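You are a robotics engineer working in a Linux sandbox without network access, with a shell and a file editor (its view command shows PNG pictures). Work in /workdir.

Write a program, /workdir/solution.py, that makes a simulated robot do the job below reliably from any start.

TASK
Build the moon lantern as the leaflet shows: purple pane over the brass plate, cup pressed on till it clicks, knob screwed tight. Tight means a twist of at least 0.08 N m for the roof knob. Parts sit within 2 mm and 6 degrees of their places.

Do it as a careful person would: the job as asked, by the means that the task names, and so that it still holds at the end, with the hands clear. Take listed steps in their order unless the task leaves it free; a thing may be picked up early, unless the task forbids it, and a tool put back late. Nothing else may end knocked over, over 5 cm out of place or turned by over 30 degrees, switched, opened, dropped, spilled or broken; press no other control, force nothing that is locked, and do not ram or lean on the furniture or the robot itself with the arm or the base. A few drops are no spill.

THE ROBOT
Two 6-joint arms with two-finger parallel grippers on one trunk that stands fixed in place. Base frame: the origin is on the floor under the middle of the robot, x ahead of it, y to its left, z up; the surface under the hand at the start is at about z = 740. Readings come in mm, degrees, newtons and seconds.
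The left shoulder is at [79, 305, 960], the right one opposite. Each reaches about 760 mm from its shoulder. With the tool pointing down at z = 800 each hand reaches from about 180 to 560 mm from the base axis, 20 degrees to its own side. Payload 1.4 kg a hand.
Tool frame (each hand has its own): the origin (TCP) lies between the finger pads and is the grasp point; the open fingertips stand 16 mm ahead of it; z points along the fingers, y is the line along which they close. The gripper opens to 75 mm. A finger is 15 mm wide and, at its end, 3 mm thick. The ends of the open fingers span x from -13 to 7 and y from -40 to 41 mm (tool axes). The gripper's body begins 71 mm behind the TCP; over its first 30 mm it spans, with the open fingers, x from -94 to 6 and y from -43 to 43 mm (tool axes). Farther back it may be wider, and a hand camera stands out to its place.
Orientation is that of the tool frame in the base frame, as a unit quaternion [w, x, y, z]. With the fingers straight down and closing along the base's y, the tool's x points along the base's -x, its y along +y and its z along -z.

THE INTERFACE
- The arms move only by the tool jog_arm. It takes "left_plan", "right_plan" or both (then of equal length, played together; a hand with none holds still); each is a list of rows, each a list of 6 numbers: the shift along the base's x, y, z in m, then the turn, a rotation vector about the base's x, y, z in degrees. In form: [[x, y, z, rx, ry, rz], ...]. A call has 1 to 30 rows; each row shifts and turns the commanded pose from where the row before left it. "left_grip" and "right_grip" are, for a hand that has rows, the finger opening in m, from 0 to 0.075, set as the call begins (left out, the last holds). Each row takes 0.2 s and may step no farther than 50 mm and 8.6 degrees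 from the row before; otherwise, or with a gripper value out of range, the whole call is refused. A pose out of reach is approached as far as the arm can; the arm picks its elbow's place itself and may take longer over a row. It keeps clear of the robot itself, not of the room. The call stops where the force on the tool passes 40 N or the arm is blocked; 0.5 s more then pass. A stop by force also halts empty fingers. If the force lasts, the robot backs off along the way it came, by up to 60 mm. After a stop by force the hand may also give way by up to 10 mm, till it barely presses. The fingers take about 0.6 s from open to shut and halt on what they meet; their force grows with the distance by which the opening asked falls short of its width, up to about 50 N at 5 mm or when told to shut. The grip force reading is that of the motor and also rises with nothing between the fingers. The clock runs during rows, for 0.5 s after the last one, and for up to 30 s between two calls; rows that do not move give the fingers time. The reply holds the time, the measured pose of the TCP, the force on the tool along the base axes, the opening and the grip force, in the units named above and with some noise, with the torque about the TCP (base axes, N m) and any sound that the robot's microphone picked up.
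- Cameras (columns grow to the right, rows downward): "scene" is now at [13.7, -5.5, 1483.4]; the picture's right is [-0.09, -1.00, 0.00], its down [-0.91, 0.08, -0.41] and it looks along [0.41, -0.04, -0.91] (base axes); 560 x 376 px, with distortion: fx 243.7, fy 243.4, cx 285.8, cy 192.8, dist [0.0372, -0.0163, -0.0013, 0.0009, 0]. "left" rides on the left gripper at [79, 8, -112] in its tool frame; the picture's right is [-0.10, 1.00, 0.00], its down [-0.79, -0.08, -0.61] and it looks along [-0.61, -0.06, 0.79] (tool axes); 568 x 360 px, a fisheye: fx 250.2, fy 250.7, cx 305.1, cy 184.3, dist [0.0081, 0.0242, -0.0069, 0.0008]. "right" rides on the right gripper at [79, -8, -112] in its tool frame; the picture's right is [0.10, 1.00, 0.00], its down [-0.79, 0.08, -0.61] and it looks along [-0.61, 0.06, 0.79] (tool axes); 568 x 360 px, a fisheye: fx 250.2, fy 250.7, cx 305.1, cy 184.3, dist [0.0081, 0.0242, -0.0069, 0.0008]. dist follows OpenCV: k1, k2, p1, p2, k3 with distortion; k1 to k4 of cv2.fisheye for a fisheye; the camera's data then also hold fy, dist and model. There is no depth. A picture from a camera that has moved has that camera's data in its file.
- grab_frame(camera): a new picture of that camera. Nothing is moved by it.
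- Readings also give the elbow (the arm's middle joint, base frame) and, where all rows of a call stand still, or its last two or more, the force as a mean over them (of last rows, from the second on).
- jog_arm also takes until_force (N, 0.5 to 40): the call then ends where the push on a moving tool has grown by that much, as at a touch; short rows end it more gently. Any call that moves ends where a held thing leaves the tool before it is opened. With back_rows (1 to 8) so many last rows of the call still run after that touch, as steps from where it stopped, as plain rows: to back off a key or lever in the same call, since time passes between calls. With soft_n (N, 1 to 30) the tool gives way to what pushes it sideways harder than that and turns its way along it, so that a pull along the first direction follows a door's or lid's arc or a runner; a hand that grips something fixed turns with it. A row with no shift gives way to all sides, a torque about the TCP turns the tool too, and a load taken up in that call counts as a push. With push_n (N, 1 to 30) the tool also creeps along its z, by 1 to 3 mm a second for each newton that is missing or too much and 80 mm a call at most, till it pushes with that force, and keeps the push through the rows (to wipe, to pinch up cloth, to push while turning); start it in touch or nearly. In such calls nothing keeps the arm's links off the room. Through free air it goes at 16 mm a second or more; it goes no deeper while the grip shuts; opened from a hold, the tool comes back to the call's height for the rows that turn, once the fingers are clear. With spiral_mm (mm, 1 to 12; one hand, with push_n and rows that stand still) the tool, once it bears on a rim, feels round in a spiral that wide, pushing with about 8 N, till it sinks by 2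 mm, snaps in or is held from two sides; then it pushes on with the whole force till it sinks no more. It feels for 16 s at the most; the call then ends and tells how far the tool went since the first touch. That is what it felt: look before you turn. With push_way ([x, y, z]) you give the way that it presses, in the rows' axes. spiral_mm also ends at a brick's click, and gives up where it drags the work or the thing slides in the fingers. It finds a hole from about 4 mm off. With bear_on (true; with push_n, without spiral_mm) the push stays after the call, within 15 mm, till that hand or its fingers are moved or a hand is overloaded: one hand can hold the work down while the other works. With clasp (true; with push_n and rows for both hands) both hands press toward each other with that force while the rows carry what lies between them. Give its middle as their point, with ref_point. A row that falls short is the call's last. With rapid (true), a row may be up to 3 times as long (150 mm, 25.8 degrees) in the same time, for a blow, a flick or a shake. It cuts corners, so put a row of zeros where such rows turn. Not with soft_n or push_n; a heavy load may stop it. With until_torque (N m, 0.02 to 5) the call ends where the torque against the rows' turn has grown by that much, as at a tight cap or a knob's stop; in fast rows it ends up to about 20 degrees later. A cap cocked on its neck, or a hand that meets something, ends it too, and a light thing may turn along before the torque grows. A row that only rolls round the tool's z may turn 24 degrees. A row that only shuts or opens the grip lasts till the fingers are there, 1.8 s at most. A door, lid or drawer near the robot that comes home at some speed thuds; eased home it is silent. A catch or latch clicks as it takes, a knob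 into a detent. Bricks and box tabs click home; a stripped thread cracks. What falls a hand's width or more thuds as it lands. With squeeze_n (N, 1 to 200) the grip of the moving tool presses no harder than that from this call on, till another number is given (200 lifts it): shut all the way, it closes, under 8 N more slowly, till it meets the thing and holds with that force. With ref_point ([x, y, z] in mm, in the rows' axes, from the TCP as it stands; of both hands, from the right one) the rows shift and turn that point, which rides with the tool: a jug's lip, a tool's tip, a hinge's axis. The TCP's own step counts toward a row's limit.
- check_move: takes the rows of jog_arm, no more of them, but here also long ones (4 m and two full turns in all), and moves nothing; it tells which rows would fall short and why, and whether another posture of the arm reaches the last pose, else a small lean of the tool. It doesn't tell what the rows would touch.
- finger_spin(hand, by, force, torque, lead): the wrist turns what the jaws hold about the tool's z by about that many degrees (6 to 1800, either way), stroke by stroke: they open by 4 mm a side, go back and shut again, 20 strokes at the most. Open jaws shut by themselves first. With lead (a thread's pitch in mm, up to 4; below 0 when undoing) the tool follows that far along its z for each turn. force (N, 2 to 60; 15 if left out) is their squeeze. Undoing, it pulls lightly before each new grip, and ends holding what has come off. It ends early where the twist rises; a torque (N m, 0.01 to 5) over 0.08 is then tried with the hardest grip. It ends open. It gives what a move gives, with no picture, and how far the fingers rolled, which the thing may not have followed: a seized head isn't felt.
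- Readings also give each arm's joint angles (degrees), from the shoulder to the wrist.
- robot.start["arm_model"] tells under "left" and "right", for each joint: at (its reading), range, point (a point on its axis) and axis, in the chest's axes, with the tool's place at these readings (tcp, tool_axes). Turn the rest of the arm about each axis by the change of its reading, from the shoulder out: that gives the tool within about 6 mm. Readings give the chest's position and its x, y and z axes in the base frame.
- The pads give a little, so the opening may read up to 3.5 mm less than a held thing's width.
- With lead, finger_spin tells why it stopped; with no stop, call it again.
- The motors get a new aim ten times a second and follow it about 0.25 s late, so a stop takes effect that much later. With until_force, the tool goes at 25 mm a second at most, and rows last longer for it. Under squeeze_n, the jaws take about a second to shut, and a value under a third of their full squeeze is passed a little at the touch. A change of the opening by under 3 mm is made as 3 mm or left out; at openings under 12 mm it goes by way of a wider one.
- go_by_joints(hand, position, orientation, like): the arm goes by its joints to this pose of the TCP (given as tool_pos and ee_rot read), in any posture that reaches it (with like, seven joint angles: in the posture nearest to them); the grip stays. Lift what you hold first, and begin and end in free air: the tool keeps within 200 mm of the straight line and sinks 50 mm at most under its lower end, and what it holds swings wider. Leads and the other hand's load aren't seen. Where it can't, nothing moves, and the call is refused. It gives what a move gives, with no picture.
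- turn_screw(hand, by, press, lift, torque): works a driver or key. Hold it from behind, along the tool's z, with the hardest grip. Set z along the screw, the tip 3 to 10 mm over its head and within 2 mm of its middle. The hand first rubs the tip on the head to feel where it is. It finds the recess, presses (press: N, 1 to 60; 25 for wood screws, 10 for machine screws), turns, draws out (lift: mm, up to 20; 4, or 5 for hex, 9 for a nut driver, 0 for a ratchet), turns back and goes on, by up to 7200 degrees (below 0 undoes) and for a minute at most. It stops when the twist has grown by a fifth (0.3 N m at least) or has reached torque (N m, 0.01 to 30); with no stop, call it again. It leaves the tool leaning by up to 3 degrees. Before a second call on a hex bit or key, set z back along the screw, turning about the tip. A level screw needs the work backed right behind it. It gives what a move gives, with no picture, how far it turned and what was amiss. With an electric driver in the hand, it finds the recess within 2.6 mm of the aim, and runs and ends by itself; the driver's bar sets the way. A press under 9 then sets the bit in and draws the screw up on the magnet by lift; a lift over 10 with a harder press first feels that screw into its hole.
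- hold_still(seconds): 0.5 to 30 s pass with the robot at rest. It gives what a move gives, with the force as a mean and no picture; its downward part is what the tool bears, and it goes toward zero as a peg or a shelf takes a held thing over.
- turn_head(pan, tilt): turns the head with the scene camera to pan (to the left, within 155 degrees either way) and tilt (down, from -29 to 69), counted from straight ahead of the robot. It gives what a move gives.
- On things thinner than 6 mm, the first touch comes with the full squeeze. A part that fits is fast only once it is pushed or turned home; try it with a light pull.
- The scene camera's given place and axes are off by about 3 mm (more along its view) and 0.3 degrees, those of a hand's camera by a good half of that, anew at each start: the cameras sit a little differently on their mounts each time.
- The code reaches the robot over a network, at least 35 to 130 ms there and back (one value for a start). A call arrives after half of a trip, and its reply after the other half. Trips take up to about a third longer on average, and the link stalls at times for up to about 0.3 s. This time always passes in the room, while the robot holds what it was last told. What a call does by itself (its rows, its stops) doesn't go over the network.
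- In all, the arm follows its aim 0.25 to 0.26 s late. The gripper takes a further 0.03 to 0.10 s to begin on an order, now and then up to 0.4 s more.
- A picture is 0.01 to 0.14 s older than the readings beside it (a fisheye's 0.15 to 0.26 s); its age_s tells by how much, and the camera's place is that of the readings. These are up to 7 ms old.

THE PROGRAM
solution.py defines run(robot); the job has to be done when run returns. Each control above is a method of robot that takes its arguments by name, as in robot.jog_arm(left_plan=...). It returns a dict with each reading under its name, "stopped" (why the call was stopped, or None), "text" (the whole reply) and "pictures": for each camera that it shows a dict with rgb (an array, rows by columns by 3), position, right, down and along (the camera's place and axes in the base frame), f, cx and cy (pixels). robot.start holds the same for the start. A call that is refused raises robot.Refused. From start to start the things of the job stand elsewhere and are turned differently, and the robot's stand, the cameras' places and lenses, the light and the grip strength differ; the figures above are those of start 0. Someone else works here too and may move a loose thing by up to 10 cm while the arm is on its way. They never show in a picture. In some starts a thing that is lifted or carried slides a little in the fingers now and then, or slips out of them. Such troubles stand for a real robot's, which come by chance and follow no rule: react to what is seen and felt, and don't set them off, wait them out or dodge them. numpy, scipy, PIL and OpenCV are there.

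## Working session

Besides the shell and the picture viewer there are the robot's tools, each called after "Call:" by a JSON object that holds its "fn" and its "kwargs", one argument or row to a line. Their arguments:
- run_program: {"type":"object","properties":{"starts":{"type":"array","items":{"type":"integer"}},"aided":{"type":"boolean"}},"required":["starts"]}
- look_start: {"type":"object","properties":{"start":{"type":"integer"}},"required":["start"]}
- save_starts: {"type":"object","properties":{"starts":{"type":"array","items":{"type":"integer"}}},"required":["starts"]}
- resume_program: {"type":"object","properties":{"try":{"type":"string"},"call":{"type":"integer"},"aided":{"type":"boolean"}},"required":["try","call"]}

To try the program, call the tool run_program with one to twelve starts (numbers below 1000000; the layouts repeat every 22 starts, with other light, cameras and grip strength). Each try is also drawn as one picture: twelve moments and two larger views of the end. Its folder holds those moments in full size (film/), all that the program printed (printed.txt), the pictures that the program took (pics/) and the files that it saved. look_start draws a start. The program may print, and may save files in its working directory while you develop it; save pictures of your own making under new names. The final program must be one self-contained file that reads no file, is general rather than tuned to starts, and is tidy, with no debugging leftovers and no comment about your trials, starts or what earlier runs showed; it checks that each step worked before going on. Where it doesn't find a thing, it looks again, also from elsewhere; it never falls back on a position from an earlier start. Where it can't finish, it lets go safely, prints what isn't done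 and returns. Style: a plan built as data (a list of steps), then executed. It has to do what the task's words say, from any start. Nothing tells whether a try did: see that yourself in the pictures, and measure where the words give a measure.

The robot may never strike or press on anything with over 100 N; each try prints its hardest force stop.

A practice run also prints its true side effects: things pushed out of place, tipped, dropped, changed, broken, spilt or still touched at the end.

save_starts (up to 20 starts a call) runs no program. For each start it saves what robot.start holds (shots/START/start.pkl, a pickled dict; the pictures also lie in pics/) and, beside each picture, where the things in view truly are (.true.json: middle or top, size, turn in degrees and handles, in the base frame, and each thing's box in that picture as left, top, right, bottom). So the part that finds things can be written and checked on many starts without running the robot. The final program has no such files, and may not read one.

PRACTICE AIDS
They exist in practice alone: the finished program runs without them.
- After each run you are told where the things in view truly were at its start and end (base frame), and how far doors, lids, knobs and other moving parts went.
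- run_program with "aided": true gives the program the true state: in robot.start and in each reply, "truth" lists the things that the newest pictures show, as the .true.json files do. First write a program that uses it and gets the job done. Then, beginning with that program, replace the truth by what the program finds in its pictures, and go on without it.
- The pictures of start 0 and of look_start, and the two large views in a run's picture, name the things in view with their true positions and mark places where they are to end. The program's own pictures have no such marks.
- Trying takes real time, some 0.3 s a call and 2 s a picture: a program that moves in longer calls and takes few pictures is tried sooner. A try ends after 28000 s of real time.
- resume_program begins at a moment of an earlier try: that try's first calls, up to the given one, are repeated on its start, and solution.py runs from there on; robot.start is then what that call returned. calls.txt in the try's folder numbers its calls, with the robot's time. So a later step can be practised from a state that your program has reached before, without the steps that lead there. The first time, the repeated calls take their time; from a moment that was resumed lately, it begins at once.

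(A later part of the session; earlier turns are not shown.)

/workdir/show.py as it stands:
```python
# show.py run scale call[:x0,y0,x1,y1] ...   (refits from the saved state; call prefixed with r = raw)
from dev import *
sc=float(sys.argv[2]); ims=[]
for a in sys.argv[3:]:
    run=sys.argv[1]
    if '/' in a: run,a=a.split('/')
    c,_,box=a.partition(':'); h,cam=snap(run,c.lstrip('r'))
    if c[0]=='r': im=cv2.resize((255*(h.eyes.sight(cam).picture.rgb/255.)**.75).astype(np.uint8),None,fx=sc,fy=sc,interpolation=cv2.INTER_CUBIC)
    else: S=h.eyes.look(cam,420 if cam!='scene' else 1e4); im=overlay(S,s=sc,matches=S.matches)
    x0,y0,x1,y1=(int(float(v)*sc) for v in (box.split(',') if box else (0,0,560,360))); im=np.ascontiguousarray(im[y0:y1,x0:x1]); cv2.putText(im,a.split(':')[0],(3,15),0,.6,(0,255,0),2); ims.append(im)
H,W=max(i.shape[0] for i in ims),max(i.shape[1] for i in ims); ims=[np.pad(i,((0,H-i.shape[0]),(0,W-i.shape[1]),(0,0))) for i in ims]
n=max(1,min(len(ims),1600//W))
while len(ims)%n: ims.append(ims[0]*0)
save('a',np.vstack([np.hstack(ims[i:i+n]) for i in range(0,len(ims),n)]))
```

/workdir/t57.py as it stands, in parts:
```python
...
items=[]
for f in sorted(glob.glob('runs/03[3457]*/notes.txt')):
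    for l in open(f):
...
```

```bash
cd /workdir && python show.py 039_start114 1.3 r417 r425 r452 2>&1 | tail -3; sed -n 415,424p runs/039_start114/calls.txt | cut -c1-200; cat src/e_belief.py
```

```text
415 917.9 s jog_arm
416 919.7 s jog_arm
417 919.8 s grab_frame
418 924.9 s jog_arm
419 925.0 s grab_frame
420 929.0 s jog_arm
421 930.0 s jog_arm
422 933.1 s jog_arm
423 938.5 s jog_arm
424 939.5 s turn_head


# ---------------------------------------------------------------- what is where

ARM_ERRORS = {  # mean and standard deviation: of the joints' errors, of the shoulder's place and of the camera's
    "offset": (0, np.radians([0.4, 0.5, 0.5, 2.2, 2.2, 2.2])),
    "flex": (np.radians([0.4, 0, 0.5, 0.75]), np.radians([0.25] * 4)),
    "drift": (0, np.radians([0.12] * 3 + [0.16] * 3)),
    "jitter": (0, np.radians([0.04] * 3 + [0.07] * 3)),
    "shoulder": (spread(0, 0, -2, 0, -0.8, 0), spread(3, 3, 3, 0.15, 0.35, 0)),
    "mount": (0, spread(1.2, 1.2, 2.4, 0.17, 0.17, 0.17)),
}
BACKLASH = np.array([0.6, 0, 0, 0, 0.33, 0.13])  # the share of a small lead of its command by which a reading runs ahead
NAMES = (*RESTS, *POSTS, *PANES, "jaws")
ON_TABLE = spread(0, 0, 0.15, 0.05, 0.05, 0)


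class Belief:
    """A Kalman filter over the arms' errors, the cameras' errors and the poses of all things."""

    def __init__(self, arms):
        self.arms, self.block, means, sizes = arms, {}, [], []
        blocks = {(hand, key): error for hand in HANDS for key, error in ARM_ERRORS.items()}
        blocks.update({name: (0, np.zeros(6)) for name in NAMES}, scene=(0, spread(3, 3, 5, 0.3, 0.3, 0.3)))
        for key, (mean, size) in blocks.items():
            self.block[key] = slice(len(sizes), len(sizes) + len(size))
            means += list(mean + 0 * size)
            sizes += list(size)
        self.x, self.sizes = np.array(means), np.array(sizes)
        carry = np.eye(len(sizes))
        for hand, arm in arms.items():  # the joints' errors turn a tool far more than they shift it
            carry[self.block[hand, "shoulder"], self.block[hand, "offset"]][:3] = -arm.chain.jacobian(arm.q)[:3]
        self.cov = carry * self.sizes ** 2 @ carry.T
        self.local, self.holder, self.parent, self.seat = {}, {}, {}, {}
        self.head = None

    # ---- arms and cameras

    def joint_errors(self, hand, q):
        """The matrix that turns the state into the differences between true and read joint angles."""
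        points, axes, tool = self.arms[hand].chain.links(q)
        rows = np.zeros((6, len(self.x)))
        for key in ("offset", "drift", "jitter"):
            rows[:, self.block[hand, key]] = np.eye(6)
        levers = np.cross(axes[1:5], points[1:5] - apply(tool, [-40, 0, -90]))[:, 2]
        rows[1:5, self.block[hand, "flex"]] = np.diag(levers / [400, 400, 150, 150])
        return rows

    def posture(self, hand):
        """The true joint angles."""
        arm = self.arms[hand]
        return arm.q + BACKLASH * (arm.q - arm.aim).clip(-0.009, 0.009) + self.joint_errors(hand, arm.q) @ self.x

    def reading_for(self, hand, true):
        errors = self.joint_errors(hand, true - self.x[self.block[hand, "offset"]]) @ self.x
        return true - errors + self.x[self.block[hand, "jitter"]]

    def footing(self, hand):
        """How a whole arm lies off its given place."""
        origin = self.arms[hand].chain.origin
        return shift(*origin) @ twist(self.x[self.block[hand, "shoulder"]]) @ shift(*-origin)

    def links(self, hand, true):
        """Where the joints' points, their axes and the tool truly are in true postures."""
        (points, axes, tool), footing = self.arms[hand].chain.links(true), self.footing(hand)
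        return apply(footing, points), axes @ footing[:3, :3].T, footing @ tool

    def tool(self, hand, rate=False):
        """The true pose of a tool; with rate, also how it twists with the state."""
        points, axes, tool = self.links(hand, self.posture(hand))
        if not rate:
            return tool
        change = np.vstack([np.cross(points, axes).T, axes.T]) @ self.joint_errors(hand, self.arms[hand].q)
        change[:, self.block[hand, "shoulder"]] = adjoint(shift(*points[0]))
        return tool, change

    def solve(self, hand, tool):
        """The true joint angles for true tool poses, and how many degrees they keep from the limits."""
        chain = self.arms[hand].chain
        true, room = chain.solve(inv(self.footing(hand)) @ tool)
        return true, np.minimum(room + 1, chain.room(true - self.x[self.block[hand, "offset"]]))

    def arm_touched(self, hand):
        """A touch takes up the play in the joints, and bends the arm."""
        block = self.block[hand, "jitter"]
        self.cov[block, block] += np.diag(np.radians([0.2, 0.15, 0.15, 0.25, 0.25, 0.2]) ** 2)

    def arm_moved(self, hand, by):
        """Errors that belong to one posture fade as the arm leaves it."""
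        jitter = 0.95 * np.exp(-np.abs(by) / 0.01 - norm(by) / 0.05)
        for key, kept in (("drift", np.full(6, np.exp(-norm(by) / 0.8))), ("jitter", jitter)):
            block = self.block[hand, key]
            self.x[block] *= kept
            self.cov[block] *= kept[:, None]
            self.cov[:, block] *= kept
            self.cov[block, block] += np.diag(self.sizes[block] ** 2 * (1 - kept ** 2))

    def frame(self, key, local, hand):
        """The pose of something fixed to a hand or to the room, and how it twists with the state."""
        place, change = self.tool(hand, rate=True) if hand else (np.eye(4), np.zeros((6, len(self.x))))
        place = place @ local @ twist(self.x[self.block[key]])
        change[:, self.block[key]] += adjoint(place)
        return place, change

    def camera(self, name):
        if name == "scene":
            return self.frame("scene", self.head, None)
        return self.frame((name, "mount"), self.arms[name].mount, name)

    # ---- things

    def thing(self, name):
        return self.frame(name, self.local[name], self.holder.get(name))

    def pose(self, name):
        hand = self.holder.get(name)
        return (self.tool(hand) if hand else np.eye(4)) @ self.local[name] @ twist(self.x[self.block[name]])

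    def middle(self, name):
        return apply(self.pose(name), shape_of(name).middle)

    def bodies(self, skip=()):
        return [(self.pose(name), shape_of(name)) for name in self.local if name not in skip]

    def children(self, name):
        return [child for child in NAMES if self.parent.get(child) == name]

    def family(self, name):
        return [name] + [member for child in self.children(name) for member in self.family(child)]

    def root(self, name):
        return self.root(self.parent[name]) if name in self.parent else name

    def assign(self, name, local, change, noise):
        """Gives a thing a new pose, whose error is change times the state's error, plus noise. Its contents go along."""
        block = self.block[name]
        self.local[name], self.x[block] = local, 0
        rows = change @ self.cov
        own = rows @ change.T + noise
        self.cov[block], self.cov[:, block] = rows, rows.T
        self.cov[block, block] = own
        for child in self.children(name):
            self.join(child, name, *self.seat[child])

    @staticmethod
    def noise(place, sizes, about):
        carry = adjoint(inv(place) @ about) * sizes
        return carry @ carry.T

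    def put(self, name, place, sizes):
        """A thing stands alone on the table."""
        self.holder.pop(name, None)
        self.parent.pop(name, None)
        about = shift(*apply(place, shape_of(name).middle)[:2], TABLE)
        self.assign(name, place, np.zeros((6, len(self.x))), self.noise(place, sizes + ON_TABLE, about))

    def join(self, name, parent, offset, sizes):
        """A thing sits in another one."""
        self.holder.pop(name, None)
        self.parent[name], self.seat[name] = parent, (offset, sizes)
        if parent in self.holder:
            self.holder[name] = self.holder[parent]
        if parent in self.local:
            change = np.zeros((6, len(self.x)))
            change[:, self.block[parent]] = adjoint(inv(offset))
            self.assign(name, self.local[parent] @ twist(self.x[self.block[parent]]) @ offset, change, np.diag(sizes ** 2))

    def take(self, name, hand, grasp):
        """The fingers close: they centre and square the thing, and leave the rest of its pose as it was."""
        (place, change), (tool, tool_change) = self.thing(name), self.tool(hand, rate=True)
        free = np.array([1, 0, 1, 0, 1, 0])
        local = inv(grasp @ twist(free * untwist(inv(grasp) @ inv(place) @ tool)))
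        change = adjoint(inv(local)) @ (free[:, None] * (adjoint(inv(tool)) @ (change - tool_change)))
        self.parent.pop(name, None)
        self.holder[name] = hand
        self.assign(name, local, change, self.noise(local, spread(0.7, 0.2, 0.7, 0.4, 1.0, 0.4), np.eye(4)))

    def set_down(self, name, place):
        """A held thing comes to rest on the table, in this pose or nearly."""
        about = shift(*apply(place, shape_of(name).middle)[:2], TABLE)
        level = np.array([1, 1, 0, 0, 0, 1])[:, None] * (adjoint(inv(about)) @ self.thing(name)[1])
        self.holder.pop(name)
        self.assign(name, place, adjoint(inv(place) @ about) @ level, self.noise(place, spread(3, 3, 0, 0, 0, 3) + ON_TABLE, about))

    def relabel(self, name, by):
        """The same thing in the same spot, with its frame turned to another of its like sides."""
        change = np.zeros((6, len(self.x)))
        change[:, self.block[name]] = adjoint(inv(by))
        for child in self.children(name):
            self.seat[child] = (inv(by) @ self.seat[child][0], self.seat[child][1])
        self.assign(name, self.local[name] @ twist(self.x[self.block[name]]) @ by, change, 0)

    def forget(self, name):
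        """A thing, and all that sits in it, is no longer known to be anywhere."""
        for member in self.family(name):
            self.local.pop(member, None)
            self.holder.pop(member, None)
        self.parent.pop(name, None)

    def loosen(self, name, sizes):
        """A thing, and all that sits in it, may have moved: on the table, or in the fingers."""
        hand = self.holder.get(name)
        about = self.tool(hand) if hand else shift(*self.middle(name)[:2], TABLE)
        if name in self.parent:
            about = self.pose(name)
        carry = np.zeros((len(self.x), 6))
        for member in self.family(name):
            carry[self.block[member]] = adjoint(inv(self.pose(member)) @ about) * sizes
        self.cov += carry @ carry.T

    def lower(self, name, by):
        """A held thing, with all that sits in it, has slid down in the fingers, and has perhaps turned there."""
        tool = self.tool(self.holder[name])
        for member in self.family(name):
            self.local[member] = inv(tool) @ shift(z=-by) @ tool @ self.local[member]
        self.loosen(name, spread(1, 0.2, 1.5, 1, 2, 0.5))

    def copy(self):
        return [part.copy() for part in (self.x, self.cov, self.local, self.holder, self.parent, self.seat)]

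    def restore(self, saved):
        self.x, self.cov, self.local, self.holder, self.parent, self.seat = (part.copy() for part in saved)

    def hand_bodies(self, hand, tool=None):
        arm = self.arms[hand]
        tool = self.tool(hand) if tool is None else tool
        return [(tool @ shift(y=side * arm.width / 2), shape) for side, shape in FINGERS] + [(tool, PALM)]

    def arm_bodies(self, hand):
        arm = self.arms[hand]
        points, axes, _ = self.links(hand, self.posture(hand))
        bodies = self.hand_bodies(hand) + [(self.tool(hand) @ arm.mount, CAMERA)]
        for start, end in (points[1:3], points[2:4]):
            way = unit(end - start)
            bodies.append((pose(np.c_[np.cross(axes[1], way), axes[1], way], start), LINK))
        return bodies


# ---------------------------------------------------------------- fitting things to pictures

class Sight:
    """Fits the belief to one picture."""

    def __init__(self, belief, picture):
        self.belief, self.picture, self.seen, self.matches = belief, picture, {}, {}
        self.random = np.random.default_rng(0)

    def relative(self, names):
        """Each thing's pose as the camera sees it, and how these twist with the state."""
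        eye, eye_change = self.belief.camera(self.picture.camera)
        things = [self.belief.thing(name) for name in names]
        return ([inv(eye) @ place for place, _ in things],
                np.vstack([adjoint(inv(place)) @ (change - eye_change) for place, change in things]))

    def robot_bodies(self):
        bodies = [(np.eye(4), STAND, 6.0)]
        for hand in HANDS * ("jaws" not in self.belief.local):
            own = hand == self.picture.camera
            bodies += [(p, s, 2.0 if own else 6.0) for p, s in (self.belief.hand_bodies if own else self.belief.arm_bodies)(hand)]
        return bodies

    def outlines(self, names):
        belief = self.belief
        back = inv(belief.camera(self.picture.camera)[0])
        places = {name: back @ belief.pose(name) for name in belief.local}
        robot = [(back @ place, shape, margin) for place, shape, margin in self.robot_bodies()]
        outlines = {}
        for name in names:
            shape = shape_of(name)
            if self.picture.shows(apply(places[name], shape.points[::7])).any():
                others = [(place, shape_of(n), -0.3 if belief.root(n) == belief.root(name) else 1.0)
                          for n, place in places.items() if n != name]
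                outline = Outline(self.picture, shape, places[name], robot + others)
                if outline.rim.sum() >= 8:
                    outlines[name] = outline
        return outlines

    def search(self, outlines):
        """Tries poses as widely as they are in doubt, and moves the belief to the one that matches best."""
        belief, picture = self.belief, self.picture
        places, change = self.relative(list(outlines))
        values, vectors = np.linalg.eigh(change @ belief.cov @ change.T)
        vectors, sizes = vectors[:, values > 1e-10], np.sqrt(values[values > 1e-10])
        probes, moves = [], []
        for k, (outline, place) in enumerate(zip(outlines.values(), places)):
            pixels, rate = outline.pixels(picture, place)
            probes.append(outline.probes(pixels))
            moves.append(rate @ (vectors * sizes)[6 * k:6 * k + 6])
        chosen = self.random.permutation(sum(map(len, moves)))[:160]
        spots, channels, weights = (np.concatenate(column)[chosen] for column in zip(*probes))
        moves = np.concatenate(moves)[chosen]
        _, reach, modes = np.linalg.svd(moves.reshape(2 * len(chosen), -1), full_matrices=False)
        reach /= np.sqrt(len(chosen))
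        modes, reach = modes[reach > 0.4][:7], reach[reach > 0.4][:7]
        if not len(reach):
            return
        moves = (moves @ modes.T).reshape(-1, len(reach))
        stages = ((2.5, int(np.clip(40 * reach[0] ** 2, 300, 2500)), 9.0), (2.5, 300, 3.0), (2.5, 200, 1.5),
                  (0.8, 300, 1.2), (0.8, 200, 0.6))
        best = np.zeros((1, len(reach)))
        for blur, count, step in stages[0 if reach[0] > 1.5 else 3:]:
            width = np.minimum(1.2, step / reach) if step < 9 else 1.2
            trials = best[self.random.integers(len(best), size=count)] + width * self.random.normal(size=(count, len(reach)))
            trials = np.vstack([best, trials])
            at = spots + (trials @ moves.T).reshape(len(trials), -1, 1, 2)
            score = (picture.stack(blur)[picture.flat_index(channels, at)] * weights).sum((1, 2)) / len(chosen)
            best = trials[np.argsort(0.004 * (trials ** 2).sum(1) - score)[:8]]
        belief.x += belief.cov @ change.T @ (vectors / sizes) @ (modes.T @ best[0])

    def measure(self, outline, place, reach):
        """The normal equations that the edges near an outline give for a twist of the thing, and how well it matches."""
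        pixels, rate = outline.pixels(self.picture, place)
        offset, contrast = self.picture.edges_near(pixels, outline.normals, reach)
        rows = (rate * outline.normals[..., None]).sum(1)
        sigma = np.hypot(0.3, 0.2 / outline.pixel_mm)
        clear = contrast ** 2 / (contrast ** 2 + 0.04 ** 2)
        weight = clear * (0.5 + 0.5 * outline.rim) / (1 + (offset / (sigma * reach)) ** 2) ** 1.5
        weight *= min(1, 40 / len(pixels)) / sigma ** 2
        spots, channels, signs = outline.probes(pixels)
        tint = self.picture.colour.ravel()[self.picture.flat_index(channels[:, 1:], spots[:, 1:])]
        inside = signs[:, 1:] > 0
        met = clear * np.exp(-0.5 * (offset / (2.2 * sigma)) ** 2)
        match = np.sqrt(np.average(met, weights=0.15 + outline.rim) * min(1, 0.15 + tint[inside].sum() / max(inside.sum(), 1)))
        normal, middle = rows.T @ (rows * weight[:, None]), outline.points.mean(0)
        pixel, view = outline.pixel_mm.mean(), middle - inv(place)[:3, 3]
        lever = np.sqrt(((outline.points - middle) ** 2).sum(1).mean())
        bias, coarse = np.hypot(0.12, 0.3 * pixel), max(1, pixel / 0.8) ** 1.5  # blur and shadows falsify depth and tilt most
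        depth, roll = coarse * 0.5 * pixel * norm(view) / lever, 0.6 * bias / lever
        axes = np.linalg.svd(view[None])[2].T
        carry = adjoint(pose(axes, middle)) * [np.hypot(bias, depth), bias, bias, roll, coarse * roll, coarse * roll]
        damp = inv(np.eye(6) + normal @ carry @ carry.T)
        return damp @ normal, damp @ rows.T @ (weight * offset), match

    def fit(self, names, least=0.6, guessed=False):
        """Fits the things together and keeps what the well matched ones tell. Gives each seen thing's match."""
        belief, before = self.belief, self.belief.x.copy()
        outlines = self.outlines(names)
        if outlines:
            self.search(outlines)
            outlines = self.outlines(names)
        if not outlines:
            belief.x = before
            return {}
        if guessed:  # a place guessed from this very picture says nothing about the camera
            belief.loosen(names[0], spread(40, 40, 0, 0, 0, 0))
        size = 6 * len(outlines)
        for reach in (4, 4, 3, 3, 2, 2, 1.5, 1.5):
            places, change = self.relative(list(outlines))
            information, pull, matches = np.zeros((size, size)), np.zeros(size), {}
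            for k, (name, outline) in enumerate(outlines.items()):
                block = slice(6 * k, 6 * k + 6)
                normal, gradient, matches[name] = self.measure(outline, places[k], reach)
                if matches[name] > (least if reach < 2 else least / 2):
                    information[block, block], pull[block] = normal, gradient
            gain = belief.cov @ change.T @ inv(np.eye(size) + information @ change @ belief.cov @ change.T)
            belief.x = before + gain @ (pull + information @ change @ (belief.x - before))
        belief.cov -= gain @ information @ change @ belief.cov
        belief.cov = (belief.cov + belief.cov.T) / 2
        self.seen.update(outlines)
        return matches

    def agreement(self, name, matches=None):
        """How well a thing and its contents match, taken together; None if too little of them is in view."""
        matches = self.matches if matches is None else matches
        family = [member for member in self.belief.family(name) if member in matches]
        if any(self.seen[member].share > 0.25 for member in family):
            return np.average([matches[member] for member in family], weights=[self.seen[member].rim.sum() for member in family])

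    def sag(self, name):
        """How far a thing has plainly slid down in the fingers of this camera's hand, or zero.

        Most of its edges run the way that it slides, so only those count that do not."""
        belief, picture, drops = self.belief, self.picture, np.arange(-4, 15.1, 0.5)
        back, place = inv(belief.camera(picture.camera)[0]), belief.pose(name)
        bodies = [(back @ finger, shape, -0.5) for finger, shape in belief.hand_bodies(picture.camera)]
        bodies += [(back @ belief.pose(child), shape_of(child), 0) for child in belief.children(name)]
        outline = Outline(picture, shape_of(name), back @ shift(z=-3) @ place, bodies)
        pixels = np.array([picture.project(apply(back @ shift(z=-drop) @ place, outline.points)) for drop in drops])
        telling = np.minimum(np.abs(((pixels[10] - pixels[8]) * outline.normals).sum(1)), 1) ** 2
        if telling.sum() < 3:
            return 0.0
        spots, channels, weights = outline.probes(pixels[0])
        values = picture.stack(0.8)[picture.flat_index(channels, spots + (pixels - pixels[0])[:, :, None])] * weights
        scores = np.array([values.sum(2) @ telling / telling.sum(), values[..., 0] @ telling / (weights[:, 0] @ telling)])
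        gains, edge_gains = scores - scores[:, np.abs(drops) <= 1].max(1, keepdims=True)
        plain = (drops >= 2.5) & (gains - 0.01 * drops > 0.07) & (edge_gains > 0.05)
        return drops[np.where(plain, gains - 0.004 * drops, 0).argmax()] * plain.any()

    def fit_jaws(self):
        """The wide open fingers tell how a hand's camera sits on its mount."""
        self.belief.holder["jaws"] = self.picture.camera
        self.belief.assign("jaws", np.eye(4), np.zeros((6, len(self.belief.x))), 0)
        self.fit(["jaws"], 0.3)
        self.belief.forget("jaws")

    def tint(self, colour, points, skip):
        """How much of a colour those of the points show that are in view, and how many these are."""
        belief, picture = self.belief, self.picture
        eye = belief.camera(picture.camera)[0]
        bodies = self.robot_bodies() + [(place, shape, 1.0) for place, shape in belief.bodies(skip)]
        points = apply(inv(eye), points)[~hidden(eye[:3, 3], points, bodies)]
        pixels = picture.project(points[picture.shows(points)])
        if not len(pixels):
            return 0.0, 0
        return float(picture.sample(picture.colour[list(COLOURS).index(colour)], pixels[None]).mean()), len(pixels)

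    # ---- finding things anew

    def from_above(self, channel, height, skip=()):
        """A colour map laid flat at a height, on the table's grid, and where it is in plain view."""
        belief, picture = self.belief, self.picture
        eye = belief.camera(picture.camera)[0]
        points = np.dstack([*GRID, np.full(GRID[0].shape, TABLE + height)])
        seen = apply(inv(eye), points)
        cover = np.zeros(picture.rgb.shape[:2], np.uint8)
        for place, shape in belief.bodies(skip) + [body[:2] for body in self.robot_bodies()]:
            corners = apply(inv(eye) @ place, shape.points)
            corners = corners[unit(corners)[:, 2] > 0.2]
            if len(corners) > 2:
                cv2.fillConvexPoly(cover, cv2.convexHull(np.rint(picture.project(corners)).astype(np.int32)), 255)
        pixels = picture.project(seen)
        plain = picture.shows(seen) & (picture.sample(cv2.dilate(cover, np.ones((3, 3))), pixels) == 0)
        return picture.sample(picture.colour[channel], pixels) * plain, plain

    def guesses(self, name, region):
        """Lists of likely poses, one list for each place where the thing's colour lies amid bare table."""
        shape, found = shape_of(name), []
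        for rest, yaws, height in RESTS[name]:
            skip = self.belief.family(name)
            (own, plain), (table, _) = (self.from_above(c, height, skip) for c in (shape.colours[0], 0))
            half = int(shape.radius / CELL) + 5
            for yaw in yaws:
                place = turn(z=yaw) @ shift(*-apply(rest, shape.middle)[:2]) @ rest
                inner = np.zeros((2 * half + 1,) * 2, np.float32)
                for corners in shape.corners:
                    cells = np.rint(16 * (apply(place, corners)[:, :2] / CELL + half)).astype(np.int32)
                    cv2.fillConvexPoly(inner, cv2.convexHull(cells), 1, shift=4)
                ring = cv2.dilate(inner, np.ones((7, 7))) - cv2.dilate(inner, np.ones((3, 3)))
                inner, ring = inner / inner.sum(), ring / ring.sum()
                filled = cv2.filter2D(own * region, -1, inner - ring / 2)
                score = np.maximum(filled, 0) * (0.2 + cv2.filter2D(table + np.float32(0.4) * ~plain, -1, ring))
                found.append((score, place))
        for _ in range(3):
            peaks = [(score.max(), np.unravel_index(score.argmax(), score.shape), place) for score, place in found]
            peaks.sort(key=lambda peak: -peak[0])
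            if peaks[0][0] < 0.1:
                return
            yield [shift(GRID[0][cell], GRID[1][cell], TABLE) @ place @ shift(y=aside) for value, cell, place in peaks[:12]
                   if value > (0.6 if shape.radius < 40 else 0.85) * peaks[0][0]
                   for aside in ((0, -100, 100) if name == "leaflet" else (0,))]  # a pale wall blurs the leaflet's ends
            cell = peaks[0][1]
            for score, _ in found:
                score[np.hypot(GRID[0] - GRID[0][cell], GRID[1] - GRID[1][cell]) < shape.radius] = 0

    def sort_panes(self):
        """Finds in which order the panes stand in their rack."""
        belief, face = self.belief, np.array([[x, 0, z] for x in range(-32, 33, 8) for z in range(40, 95, 6)])
        slots = [belief.seat[pane] for pane in PANES]
        tints = [[self.tint(colour, apply(belief.pose(slot), face), [slot])[0] for slot in PANES] for colour in PANES]
        for pane, slot in zip(PANES, linear_sum_assignment(tints, maximize=True)[1]):
            belief.join(pane, "pane rack", *slots[slot])

    def find(self, name, region):
        """Looks for a thing, with all that sits in it, in a region of the table. Gives the match, or zero."""
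        belief, saved, best = self.belief, self.belief.copy(), (0.6, None)
        before, radius = belief.pose(name) if name in belief.local else None, shape_of(name).radius
        doubt = 6 if radius < 150 else 20
        for places in self.guesses(name, region):
            for place in places:
                if before is not None and name in SYMMETRY:
                    turned_by = yaw_of(place) - yaw_of(before)
                    place = place @ turn(z=wrap(turned_by, SYMMETRY[name]) - turned_by)
                belief.restore(saved)
                belief.put(name, place, spread(doubt, doubt, 0, 0, 0, 12 if radius < 40 else 5))
                match = self.fit([name], 0.4, guessed=True).get(name, 0) * value_at(region, belief.middle(name))
                if match > 0.45 and belief.children(name):
                    if name == "pane rack" and before is None:
                        self.sort_panes()
                    match = np.mean([match, *self.fit(belief.family(name)).values()])
                if match > best[0]:
                    best = (match, belief.copy())
            if best[0] > 0.8:
                break
        belief.restore(best[1] or saved)
        return best[0] if best[1] else 0.0

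    def try_poses(self, name, places, doubt):
        """Fits a thing from each of these poses, moved to where it is. Gives the matches and the fitted poses."""
        belief, saved, middle, results = self.belief, self.belief.copy(), self.belief.middle(name), []
        for place in places:
            belief.put(name, shift(*(middle - apply(place, shape_of(name).middle))[:2]) @ place, spread(6, 6, 0, 0, 0, doubt))
            results.append((self.fit([name], 0.3, guessed=True).get(name, 0), belief.pose(name)))
            belief.restore(saved)
        return map(np.array, zip(*results))


CELL = 4.0
GRID = np.meshgrid(np.arange(100, 940, CELL), np.arange(-700, 760, CELL))


def cells_of(points):
    return np.rint((points[..., :2] - [GRID[0][0, 0], GRID[1][0, 0]]) / CELL).astype(int)


def value_at(values, points):
    """What a map of the table holds under the points."""
    cells = cells_of(points)
    return values[cells[..., 1].clip(0, values.shape[0] - 1), cells[..., 0].clip(0, values.shape[1] - 1)]
```

View /workdir/v/a.png

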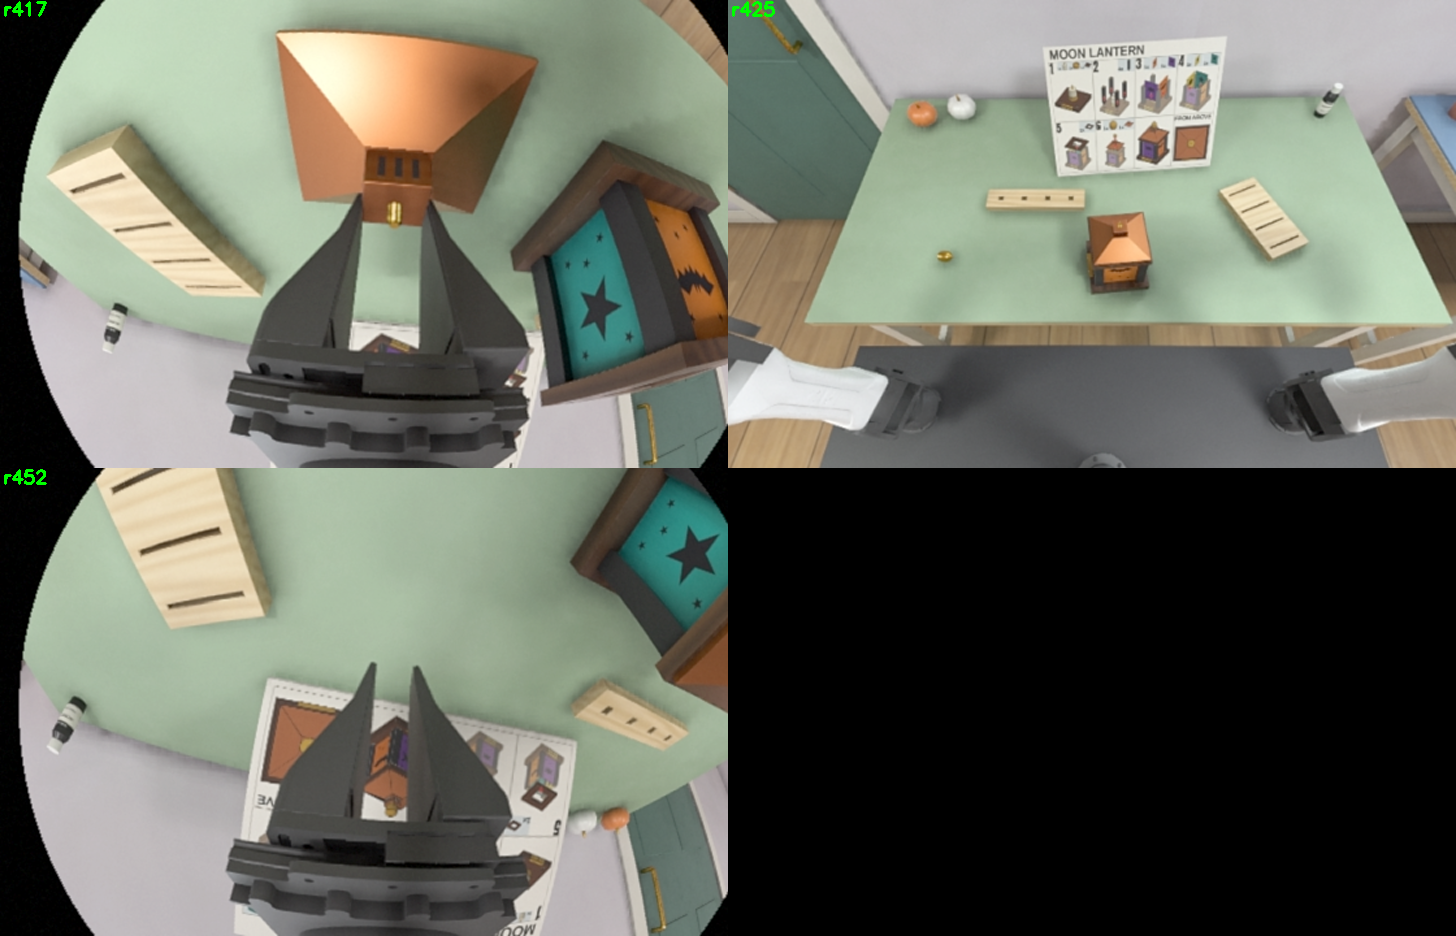

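```bash
cd /workdir && cat show.py dev.py; cat src/c_parts.py
```

```text
# show.py run scale call[:x0,y0,x1,y1] ...   (refits from the saved state; call prefixed with r = raw)
from dev import *
sc=float(sys.argv[2]); ims=[]
for a in sys.argv[3:]:
    run=sys.argv[1]
    if '/' in a: run,a=a.split('/')
    c,_,box=a.partition(':'); h,cam=snap(run,c.lstrip('r'))
    if c[0]=='r': im=cv2.resize((255*(h.eyes.sight(cam).picture.rgb/255.)**.75).astype(np.uint8),None,fx=sc,fy=sc,interpolation=cv2.INTER_CUBIC)
    else: S=h.eyes.look(cam,420 if cam!='scene' else 1e4); im=overlay(S,s=sc,matches=S.matches)
    x0,y0,x1,y1=(int(float(v)*sc) for v in (box.split(',') if box else (0,0,560,360))); im=np.ascontiguousarray(im[y0:y1,x0:x1]); cv2.putText(im,a.split(':')[0],(3,15),0,.6,(0,255,0),2); ims.append(im)
H,W=max(i.shape[0] for i in ims),max(i.shape[1] for i in ims); ims=[np.pad(i,((0,H-i.shape[0]),(0,W-i.shape[1]),(0,0))) for i in ims]
n=max(1,min(len(ims),1600//W))
while len(ims)%n: ims.append(ims[0]*0)
save('a',np.vstack([np.hstack(ims[i:i+n]) for i in range(0,len(ims),n)]))
import glob,pickle,sys,time,io,contextlib,json
for f in sorted(glob.glob('/workdir/src/*.py')): exec(compile(open(f).read(),f,'exec'))
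_l0,_s0=Eyes.look,Eyes.sight
exec(open('/workdir/devhead.py').read()); Eyes.look,Eyes.sight=_l0,_s0
def note(*a): print(*[np.round(x,1).tolist() if isinstance(x,np.ndarray) else round(x,2) if isinstance(x,float) else x for x in a])
np.set_printoptions(precision=2,suppress=True,linewidth=220)
def save(n,im): cv2.imwrite('/workdir/v/'+n+'.png',np.ascontiguousarray(im[...,::-1]))
def rundir(r): return glob.glob(f'/workdir/runs/{r}*')[0]
def true_poses(truth):
    out={}; posts=[]; panes=[]
    for t in truth:
        n=t['name']; x,y,z=t['centre']; Y=turn(z=t['yaw'])
        if n=='roof knob': out['knob']=shift(x,y,z)@Y@turn(y=t['tilt'])@shift(z=-17.5)
        elif n=='grooved post': posts.append(shift(x,y,z-49)@Y)
        elif n=='lantern pane': panes.append(shift(x,y,z)@Y@turn(x=1)@shift(z=-49))
        elif n.split()[0] in('lantern','battery','candle','pane','post'): out[{'lantern base':'base','battery candle':'candle','lantern crown':'crown','lantern roof':'roof','candle cup':'cup','pane holder':'pane rack','post holder':'post rack'}[n]]=shift(x,y,t['foot_top_z'][0])@Y
    if len(posts)==4: out.update({f'post {i+1}':p for i,p in enumerate(posts)})
    if len(panes)==4: out.update(zip(('purple','orange','teal','yellow'),panes))
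    return out
def q2R(q): return Rotation.from_quat([q[1],q[2],q[3],q[0]]).as_matrix()
def overlay(sight,names=None,s=2,matches={}):
    p=sight.picture; b=sight.belief; im=cv2.resize((255*(p.rgb/255.)**.75).astype(np.uint8),None,fx=s,fy=s,interpolation=cv2.INTER_CUBIC); back=inv(b.camera(p.camera)[0])
    for n,o in sight.outlines(names or list(b.local)).items():
        u=(p.project(apply(back@b.pose(n),o.points))+.5)*s-.5
        for q,r in zip(u,o.rim): cv2.circle(im,tuple(np.round(q*16).astype(int)),10,(255,0,255) if r else (0,255,255),-1,cv2.LINE_AA,4)
        if n in matches: cv2.putText(im,'%.2f'%matches[n],tuple(u[u[:,1].argmin()].astype(int)),0,.5,(255,255,0) if matches[n]>.6 else (255,0,0),1,cv2.LINE_AA)
    return im
class Still:
    def __init__(s,cam,data): s.r={'pictures':{cam:data}}
    def grab_frame(s,camera): return s.r
def snap(r,call,cls=None):
    st,cam,data=pickle.load(open(rundir(r)+'/st/p%03d.pkl'%int(call),'rb')); return revive(cls or globals().get('Builder',Hands),Still(cam,data),pickle.loads(st)),cam
def marked(r,call): return revive(globals().get('Builder',Hands),None,pickle.load(open(rundir(r)+'/st/m%03d.pkl'%int(call),'rb')))
def upgrade(b):
    # old snapshot -> present state layout
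    n=Belief(b.arms)
    if n.block==b.block: return
    old=np.concatenate([np.arange(len(b.x))[s] for k,s in b.block.items() if k in n.block]); new=np.concatenate([np.arange(len(n.x))[n.block[k]] for k in b.block if k in n.block])
    n.x[new]=b.x[old]; n.cov[np.ix_(new,new)]=b.cov[np.ix_(old,old)]; b.x,b.cov,b.block,b.sizes=n.x,n.cov,n.block,n.sizes
_rv=revive
def revive(*a):
    h=_rv(*a); upgrade(h.belief); return h


# ---------------------------------------------------------------- the kit

QUARTERS = [turn(z=90 * k) for k in range(4)]
PANES = ("purple", "orange", "teal", "yellow")
FIXTURES = ("leaflet", "pane rack", "post rack")
DECK, CHIMNEY = 22.0, 56.0  # the heights of the base's top and of the roof's
THREAD, PITCH = 6.0, 1.0
ON_ITS_CONE = 129  # the tilt of the knob when it has rolled onto its pointed end


def block(a, b, low, high, x=0.0, y=0.0):
    return rect(a, b, low, x, y), rect(a, b, high, x, y)


def turned(*profile):
    return [circle(diameter, z, count=32 if profile[0][0] > 15 else 12) for diameter, z in profile]


def base_shape():
    shape = Shape().body(*block(132, 132, 0, DECK), colour="walnut")
    for quarter in QUARTERS:
        shape.outline(apply(quarter, rect(14.4, 14.4, DECK, 45, 45)))
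    return shape.body(*turned((6, DECK), (6, 28)), colour="brass")


def post_shape():
    corner = [(10, 10), (2.5, 10), (2.5, 5), (-2.5, 5), (-2.5, 10), (-10, 10)]
    ring = np.array(corner + [(-10, -10)] + [(y, x) for x, y in corner[:0:-1]], float)
    shape = Shape().solid(*block(20, 20, 0, 100), colour="black")
    shape.outline(*[np.c_[ring, np.full(len(ring), z)] for z in (0, 100)])
    shape.body(*block(13, 13, -12, 0), colour="black")
    return shape.body(*turned((7, 100), (7, 108), (4, 110)), colour="brass")


def crown_shape():
    shape = Shape().outline(*block(120, 120, 0, 12)).outline(*block(60, 60, 0, 12), hole=True)
    for quarter in QUARTERS:
        shape.solid(*[apply(quarter, ring) for ring in block(120, 30, 0, 12, 0, 45)], colour="walnut")
        shape.outline(apply(quarter, circle(7.8, 12, 45, 45)))
    return shape


def roof_shape():
    shape = Shape().body(*block(112, 112, 10, 12.6), rect(32, 32, 35.6), colour="copper")
    shape.body(*block(27.7, 27.7, 35.6, 56), colour="copper").body(*block(59, 59, 0, 10), colour="copper")
    return shape.body(*turned((6, 56), (6, 66.6)), colour="brass")


def knob_shape():
    shape = Shape().body(*turned((22.3, 0), (22.3, 3), (28, 6.3), (28, 20), (20, 25), (4, 30.4)), colour="brass")
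    return shape.solid(*turned((4, 30), (1, 35)), colour="brass")


SHAPES = {
    "base": base_shape().done(4),
    "post": post_shape().done(),
    "crown": crown_shape().done(4),
    "roof": roof_shape().done(3),
    "knob": knob_shape().done(),
    "cup": Shape().body(*turned((44, 0), (44, 20)), colour="brass").done(),
    "candle": Shape().body(*turned((36.5, 0), (36.5, 41)), colour="white")
                     .solid(*turned((4, 41), (9, 51), (1, 62))).done(),
    "post rack": Shape().body(*block(250, 56, 0, 20), colour="beech").done(5),
    "pane rack": Shape().body(*block(104, 216, 0, 23.5), colour="beech").done(5),
    "leaflet": Shape().body(rect(2, 420, 0, -67), rect(2, 420, 272, 67), colour="paper").done(12),
    **{pane: Shape().body(*block(79, 4, 0, 98), colour=pane).done() for pane in PANES},
}
LANTERN = Shape().body(*block(132, 132, 0, 150), rect(30, 30, 190)).done(50)

RACK_OF_POSTS = [shift(60 * i - 90, 0, 20) @ QUARTERS[i % 2] for i in range(4)]
RACK_OF_PANES = [shift(0, 56 * i - 84, 8) for i in range(4)]
POSTS = ("post 1", "post 2", "post 3", "post 4")
PLATE = np.array([[x, -62.5, DECK] for x in range(-24, 25, 4)])

# How a thing may rest on the table: its pose there, the turns to try, and the height at which to lay out a picture.
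RESTS = {
    "leaflet": [(np.eye(4), range(-40, 41, 10), 0)],
    "pane rack": [(np.eye(4), range(0, 180, 10), 23)],
    "post rack": [(np.eye(4), range(0, 180, 10), 20)],
    "roof": [(np.eye(4), range(0, 90, 10), 12)],
    "base": [(np.eye(4), range(0, 90, 10), DECK)],
    "crown": [(np.eye(4), range(0, 90, 10), 12)],
    "cup": [(np.eye(4), [0], 12)],
    "candle": [(np.eye(4), [0], 22)],
    "knob": [(shift(z=14) @ turn(y=90), range(0, 360, 30), 14), (np.eye(4), [0], 14),
             (shift(z=12.5) @ turn(y=ON_ITS_CONE) @ shift(z=-17.5), range(0, 360, 30), 14)],
}
SYMMETRY = {"pane rack": 180, "post rack": 180, "roof": 90, "base": 90, "crown": 90}
PLAY = {  # how far a thing may be from its place in another one
    "post": spread(0.4, 0.4, 0.1, 0.2, 0.2, 1.5), "pane": spread(0.4, 0.3, 0.3, 0.3, 0.2, 0.4),
    "racked pane": spread(1.5, 1, 0.1, 2.5, 0.1, 0.7), "cup": spread(0.3, 0.3, 0.3, 0.3, 0.3, 0),
    "candle": spread(0.6, 0.6, 0.5, 0.3, 0.3, 0), "crown": spread(0.7, 0.7, 0.3, 0.2, 0.2, 0.7),
    "roof": spread(0.5, 0.5, 0.5, 0.2, 0.2, 0.7), "knob": spread(0.3, 0.3, 1, 0.5, 0.5, 0),
}


def spun(place, step):
    return np.array([place @ turn(z=angle) for angle in range(0, 360, step)])


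# What each part sits in, and its places there. The base's plate is on its -y side.
SEATS = {
    "cup": ("base", spun(shift(z=DECK), 15)),
    "candle": ("cup", spun(shift(z=9), 15)),
    **{post: ("base", spun(np.eye(4), 90) @ shift(-45, -45, DECK)) for post in POSTS},
    **{pane: ("base", quarter @ spun(shift(0, -45, DECK), 180)) for pane, quarter in zip(PANES, QUARTERS)},
    "crown": ("base", spun(shift(z=DECK + 100), 90)),
    "roof": ("crown", spun(shift(z=3.7), 90)),
    "knob": ("roof", spun(shift(z=CHIMNEY + THREAD), 15)),
}


class Fit:
    """How a part goes into its place: from what height, how far off its tips may be, and the pushes that bring it home.

    It has surely entered once its tips are at a depth. A tilted part goes in with one tip after the other."""

    def __init__(self, entry, within, forces, tips=((0, 0, 0),), inset=0.0, tilt=0.0, depth=3.0):
        self.entry, self.within, self.forces, self.tips = entry, np.array(within), forces, np.array(tips, float)
        self.inset, self.tilt, self.depth = inset, tilt, depth
        self.targets = self.tips[:, :2] - inset * np.sign(self.tips[:, :2])

    def towards(self, point):
        """The same, tilted so that the tip nearer to the point goes in first."""
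        return Fit(self.entry, self.within, self.forces, self.tips, self.inset, np.copysign(self.tilt, point[0]), self.depth)

    def over(self, height):
        """The part's pose, seen from the mouth of its place, when its lowest tip is at a height."""
        return shift(z=height - apply(turn(y=self.tilt), self.tips)[:, 2].min()) @ turn(y=self.tilt)


FITS = {
    "cup": Fit(6, (1.5, 1.5), (6, 12, 18, 24, 30), depth=0.5),
    "candle": Fit(11, (1.0, 1.0), (3, 3, 5)),
    "post": Fit(12, (0.9, 0.9), (4, 4, 8), [(0, 0, -12)]),
    "pane": Fit(100, (1.3, 0.4), (3, 3, 5), [(-39.5, 0, 0), (39.5, 0, 0)], 1.3, 8.0, depth=4.0),
    "racked pane": Fit(15.5, (1.5, 0.8), (3, 3, 5), [(-39.5, 0, 0), (39.5, 0, 0)]),
    "crown": Fit(10, (1.0, 1.0), (4, 4, 8), [(-45, -45, 0), (45, 45, 0)]),
    "roof": Fit(8.3, (0.8, 0.8), (4, 4, 8), [(-30, -30, 0), (30, 30, 0)]),
    "knob": Fit(4.6, (1.0, 1.0), (2, 2)),
}


def kind(name, parent=None):
    return "racked pane" if parent == "pane rack" else "post" if name in POSTS else "pane" if name in PANES else name


def shape_of(name):
    return SHAPES["post" if name in POSTS else name]


# ---------------------------------------------------------------- the robot's own shapes

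def finger_shape(*sides, apart=0.0):
    shape = Shape()
    sections = ((-63, -58, 25), (-50, -51.5, 23.8), (-10.5, -26.9, 7.3), (2, -19, 5.2), (16, -6.9, 2.7))
    for side in sides:
        rings = [rect(6 - back, thick, z, (6 + back) / 2, side * (thick + apart) / 2) for z, back, thick in sections]
        shape.body(*rings[1:3], colour="black").body(*rings[2:], colour="black").solid(*rings[:2])
    return shape


def palm_shape():
    shape = Shape()
    for x in (-69, -19):
        shape.body(*block(50, 86, -101, -64, x), rect(50, 86, -63, x))
    shape.body(*[circle(76, z, -44, 0, 8) for z in (-200, -150, -101)])
    return shape.body(*block(76, 16, -128, -108, 28)).done(12)


FINGERS = [(side, finger_shape(side).done(6)) for side in (1, -1)]
SHAPES["jaws"] = finger_shape(1, -1, apart=75).done(1.5)
SHAPES["jaws"].sharp[:] = False
PALM = palm_shape()
CAMERA = Shape().body(*block(32, 32, -28, 4)).done(10)
LINK = Shape().body(*block(90, 90, -45, 300)).done(60)
STAND = Shape().body(*block(400, 820, 860, 922, -34)).done(200)
```

```bash
cd /workdir && for r in 030 031 032 033 034 035 036 037 038 039; do for d in runs/${r}_start*; do grep -H -E "SAG|left the tool|slipped out|SHIFTED (roof|crown|cup|candle|knob|post|purple|orange|teal|yellow|base)" $d/notes.txt 2>/dev/null | grep -v ">> " | sed 's#runs/##; s#/notes.txt##; s/(stopped.*the held/(held/; s/; the comm.*//' | cut -c1-110; done; done | awk '{k=$1; sub(/:.*/,"",k); $1=substr($1,index($1,":")+1); a[k]=a[k] " | " $0} END{for(k in a) print k, a[k]}' | sort | sed 's/TROUBLE the [a-z]* arm was held up//g; s/  */ /g' | cut -c1-330
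```

```text
030_start4 | [49] SHIFTED post rack 0.45 0.8
030_start5 | [87] SHIFTED post rack 0.58 0.8
031_start37 | [186] SHIFTED knob 0.43 0.86
031_start38 | [23] SHIFTED base 0.59 0.76
031_start42 | [25] SHIFTED knob 0.55 0.74 | [122] SHIFTED knob 0.58 0.74 | [144] SHIFTED knob 0.5 0.66 | [439] SHIFTED knob 0.36 0.85
032_start49 | [53] (held thing left the tool | [95] (held thing left the tool | [213] SHIFTED crown 0.49 0.84
032_start52 | [51] SHIFTED roof 0.39 0.97
032_start53 | [52] SHIFTED post rack 0.56 0.76 | [363] SHIFTED crown 0.52 0.81
032_start56 | [68] SHIFTED crown 0.54 0.78 | [162] SHIFTED post 1 0.55 0.68 | [697] SHIFTED crown 0.59 0.83 | [762] SHIFTED knob 0.44 0.69
032_start57 | [72] SHIFTED post rack 0.6 0.78
033_start49 | [235] SAG post 3 4.5
033_start52 | [123] SAG post 1 5.5 | [151] SAG post 2 3.5 | [177] SAG post 3 3.0 | [180] SAG post 3 2.5
033_start55 | [389] SAG roof 5.5
033_start56 | [321] SAG orange 7.0
033_start58 | [79] SAG post 1 9.5 | [140] SAG post 3 2.5 | [293] SAG teal 3.0 | [359] (held thing left the tool
033_start60 | [15] SHIFTED knob 0.5 0.77 | [23] SHIFTED base 0.52 0.7
034_start45 | [6] SHIFTED roof 0.58 0.71 | [26] SAG cup 10.0 | [70] SHIFTED roof 0.53 0.7 | [94] SAG post 1 5.5 | [363] SAG roof 6.5
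034_start46 | [80] SAG post 1 3.0 | [303] SAG crown 3.5
034_start48 | [302] SAG teal 3.0 | [367] SAG roof 9.5
034_start50 | [18] SHIFTED base 0.55 0.73 | [332] SAG yellow 11.0
034_start62 | [154] SAG post 3 3.5 | [365] SAG roof 7.0
034_start65 | [45] SHIFTED post rack 0.58 0.83 | [47] SHIFTED roof 0.59 0.69
035_start71 | [53] SAG roof 4.0 | [376] SAG teal 5.5 | [402] SHIFTED post rack 0.52 0.78 | [441] SAG roof 6.5
035_start73 | [21] SHIFTED base 0.6 0.74 | [129] SAG post 2 4.0 | [302] SAG orange 3.5 | [426] SHIFTED roof 0.3 0.68 | [437] SAG roof 5.0 | [491] SAG knob 3.0
035_start74 | [178] SAG post 3 3.0 | [387] SAG roof 3.5
035_start75 | [47] SHIFTED post rack 0.53 0.79 | [291] SHIFTED teal 0.42 0.96
035_start78 | [119] SAG candle 13.5 | [123] SAG candle 6.0 | [126] SAG candle 9.5 | [129] SAG candle 10.5 | [149] SAG post 1 6.5 | [203] SAG post 3 3.5
035_start79 | [320] SHIFTED teal 0.42 0.96 | [324] SHIFTED teal 0.46 0.91
035_start80 | [211] SAG orange 5.5 | [278] SHIFTED teal 0.46 0.94
035_start81 | [178] SAG post 4 5.5 | [181] SAG post 4 5.0
035_start82 | [21] SHIFTED base 0.53 0.7 | [115] SAG post 1 3.5 | [143] SAG post 2 2.5 | [246] SAG purple 3.0 | [332] SAG yellow 8.5
035_start85 | [42] SHIFTED cup 0.46 0.77
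035_start86 | [38] SHIFTED post rack 0.48 0.71 | [208] SAG purple 4.5 | [438] (held thing left the tool
035_start93 | [27] SAG cup 2.5 | [61] SAG roof 6.5 | [413] SAG teal 3.5 | [473] SAG roof 5.5
037_start101 | [139] SAG post 1 3.5 | [193] SAG post 3 3.0 | [310] SAG yellow 15.0 | [353] SHIFTED teal 0.56 0.95 | [455] SAG knob 6.0
037_start102 | [98] SHIFTED knob 0.6 0.72 | [420] SHIFTED knob 0.48 0.75 | [605] SHIFTED base 0.53 0.68
037_start103 | [405] SHIFTED knob 0.4 0.82 | [520] SHIFTED knob 0.2 0.77
037_start104 | [22] SHIFTED base 0.53 0.75 | [237] SAG post 3 3.0 | [372] SHIFTED teal 0.47 0.96 | [496] SHIFTED post rack 0.54 0.66
037_start105 | [136] SAG post 2 15.0 | [266] SAG orange 6.0 | [305] SAG yellow 5.0
037_start106 | [108] SAG post 1 3.5 | [186] SAG post 4 2.5
037_start107 | [182] SAG post 4 2.5 | [222] SAG purple 9.5 | [283] SAG yellow 6.5 | [382] SAG roof 5.0 | [410] SAG knob 5.0
037_start108 | [104] SAG post 1 2.5 | [138] SAG post 2 2.5 | [158] SAG post 3 3.5 | [295] SHIFTED teal 0.22 0.75 | [369] SAG roof 7.0 | [628] SHIFTED knob 0.52 0.86 | [630] SHIFTED base 0.43 0.73
037_start109 | [48] SHIFTED roof 0.55 0.8 | [86] SHIFTED knob 0.59 0.71 | [327] SHIFTED teal 0.33 0.8 | [364] SHIFTED knob 0.49 0.68
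037_start78 | [134] SAG post 1 3.5 | [418] SAG crown 3.0
037_start86 | [174] SHIFTED knob 0.57 0.67 | [191] SHIFTED knob 0.56 0.78 | [296] SHIFTED teal 0.24 0.76 | [322] SAG teal 2.5 | [348] SHIFTED crown 0.5 0.68 | [385] SAG roof 6.0
038_start111 | [28] SHIFTED candle 0.57 0.69
039_start102 | [88] SHIFTED knob 0.52 0.67 | [112] SHIFTED knob 0.41 0.75 | [139] SHIFTED knob 0.53 0.73 | [354] SHIFTED post rack 0.39 0.78
039_start105 | [197] SAG post 4 10.5 | [305] SAG yellow 6.0
039_start112 | [186] SAG purple 4.5 | [369] SAG roof 4.0
039_start113 | [112] SHIFTED knob 0.58 0.69 | [120] SAG post 1 3.5 | [346] SHIFTED knob 0.4 0.82
039_start114 | [28] (held thing left the tool | [307] SAG yellow 6.5 | [417] SAG roof 12.5 | [420] (held thing left the tool
039_start115 | [26] (held thing left the tool | [191] SHIFTED crown 0.59 0.83 | [224] SAG post 3 2.5 | [341] SAG orange 2.5 | [371] SHIFTED yellow 0.54 0.96 | [394] SAG yellow 4.0 | [448] SHIFTED crown 0.54 0.74
039_start117 | [184] SAG post 4 14.0
039_start118 | [67] SHIFTED knob 0.52 0.73 | [187] SAG post 3 2.5
039_start119 | [69] SHIFTED knob 0.58 0.7 | [93] SHIFTED knob 0.34 0.69 | [306] SHIFTED teal 0.37 0.94
039_start120 | [13] SHIFTED post rack 0.55 0.72 | [146] SAG post 3 3.0 | [161] SAG post 3 4.5
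039_start126 | [174] SAG post 1 3.5 | [392] SHIFTED teal 0.36 0.95 | [531] SAG knob 3.0
```

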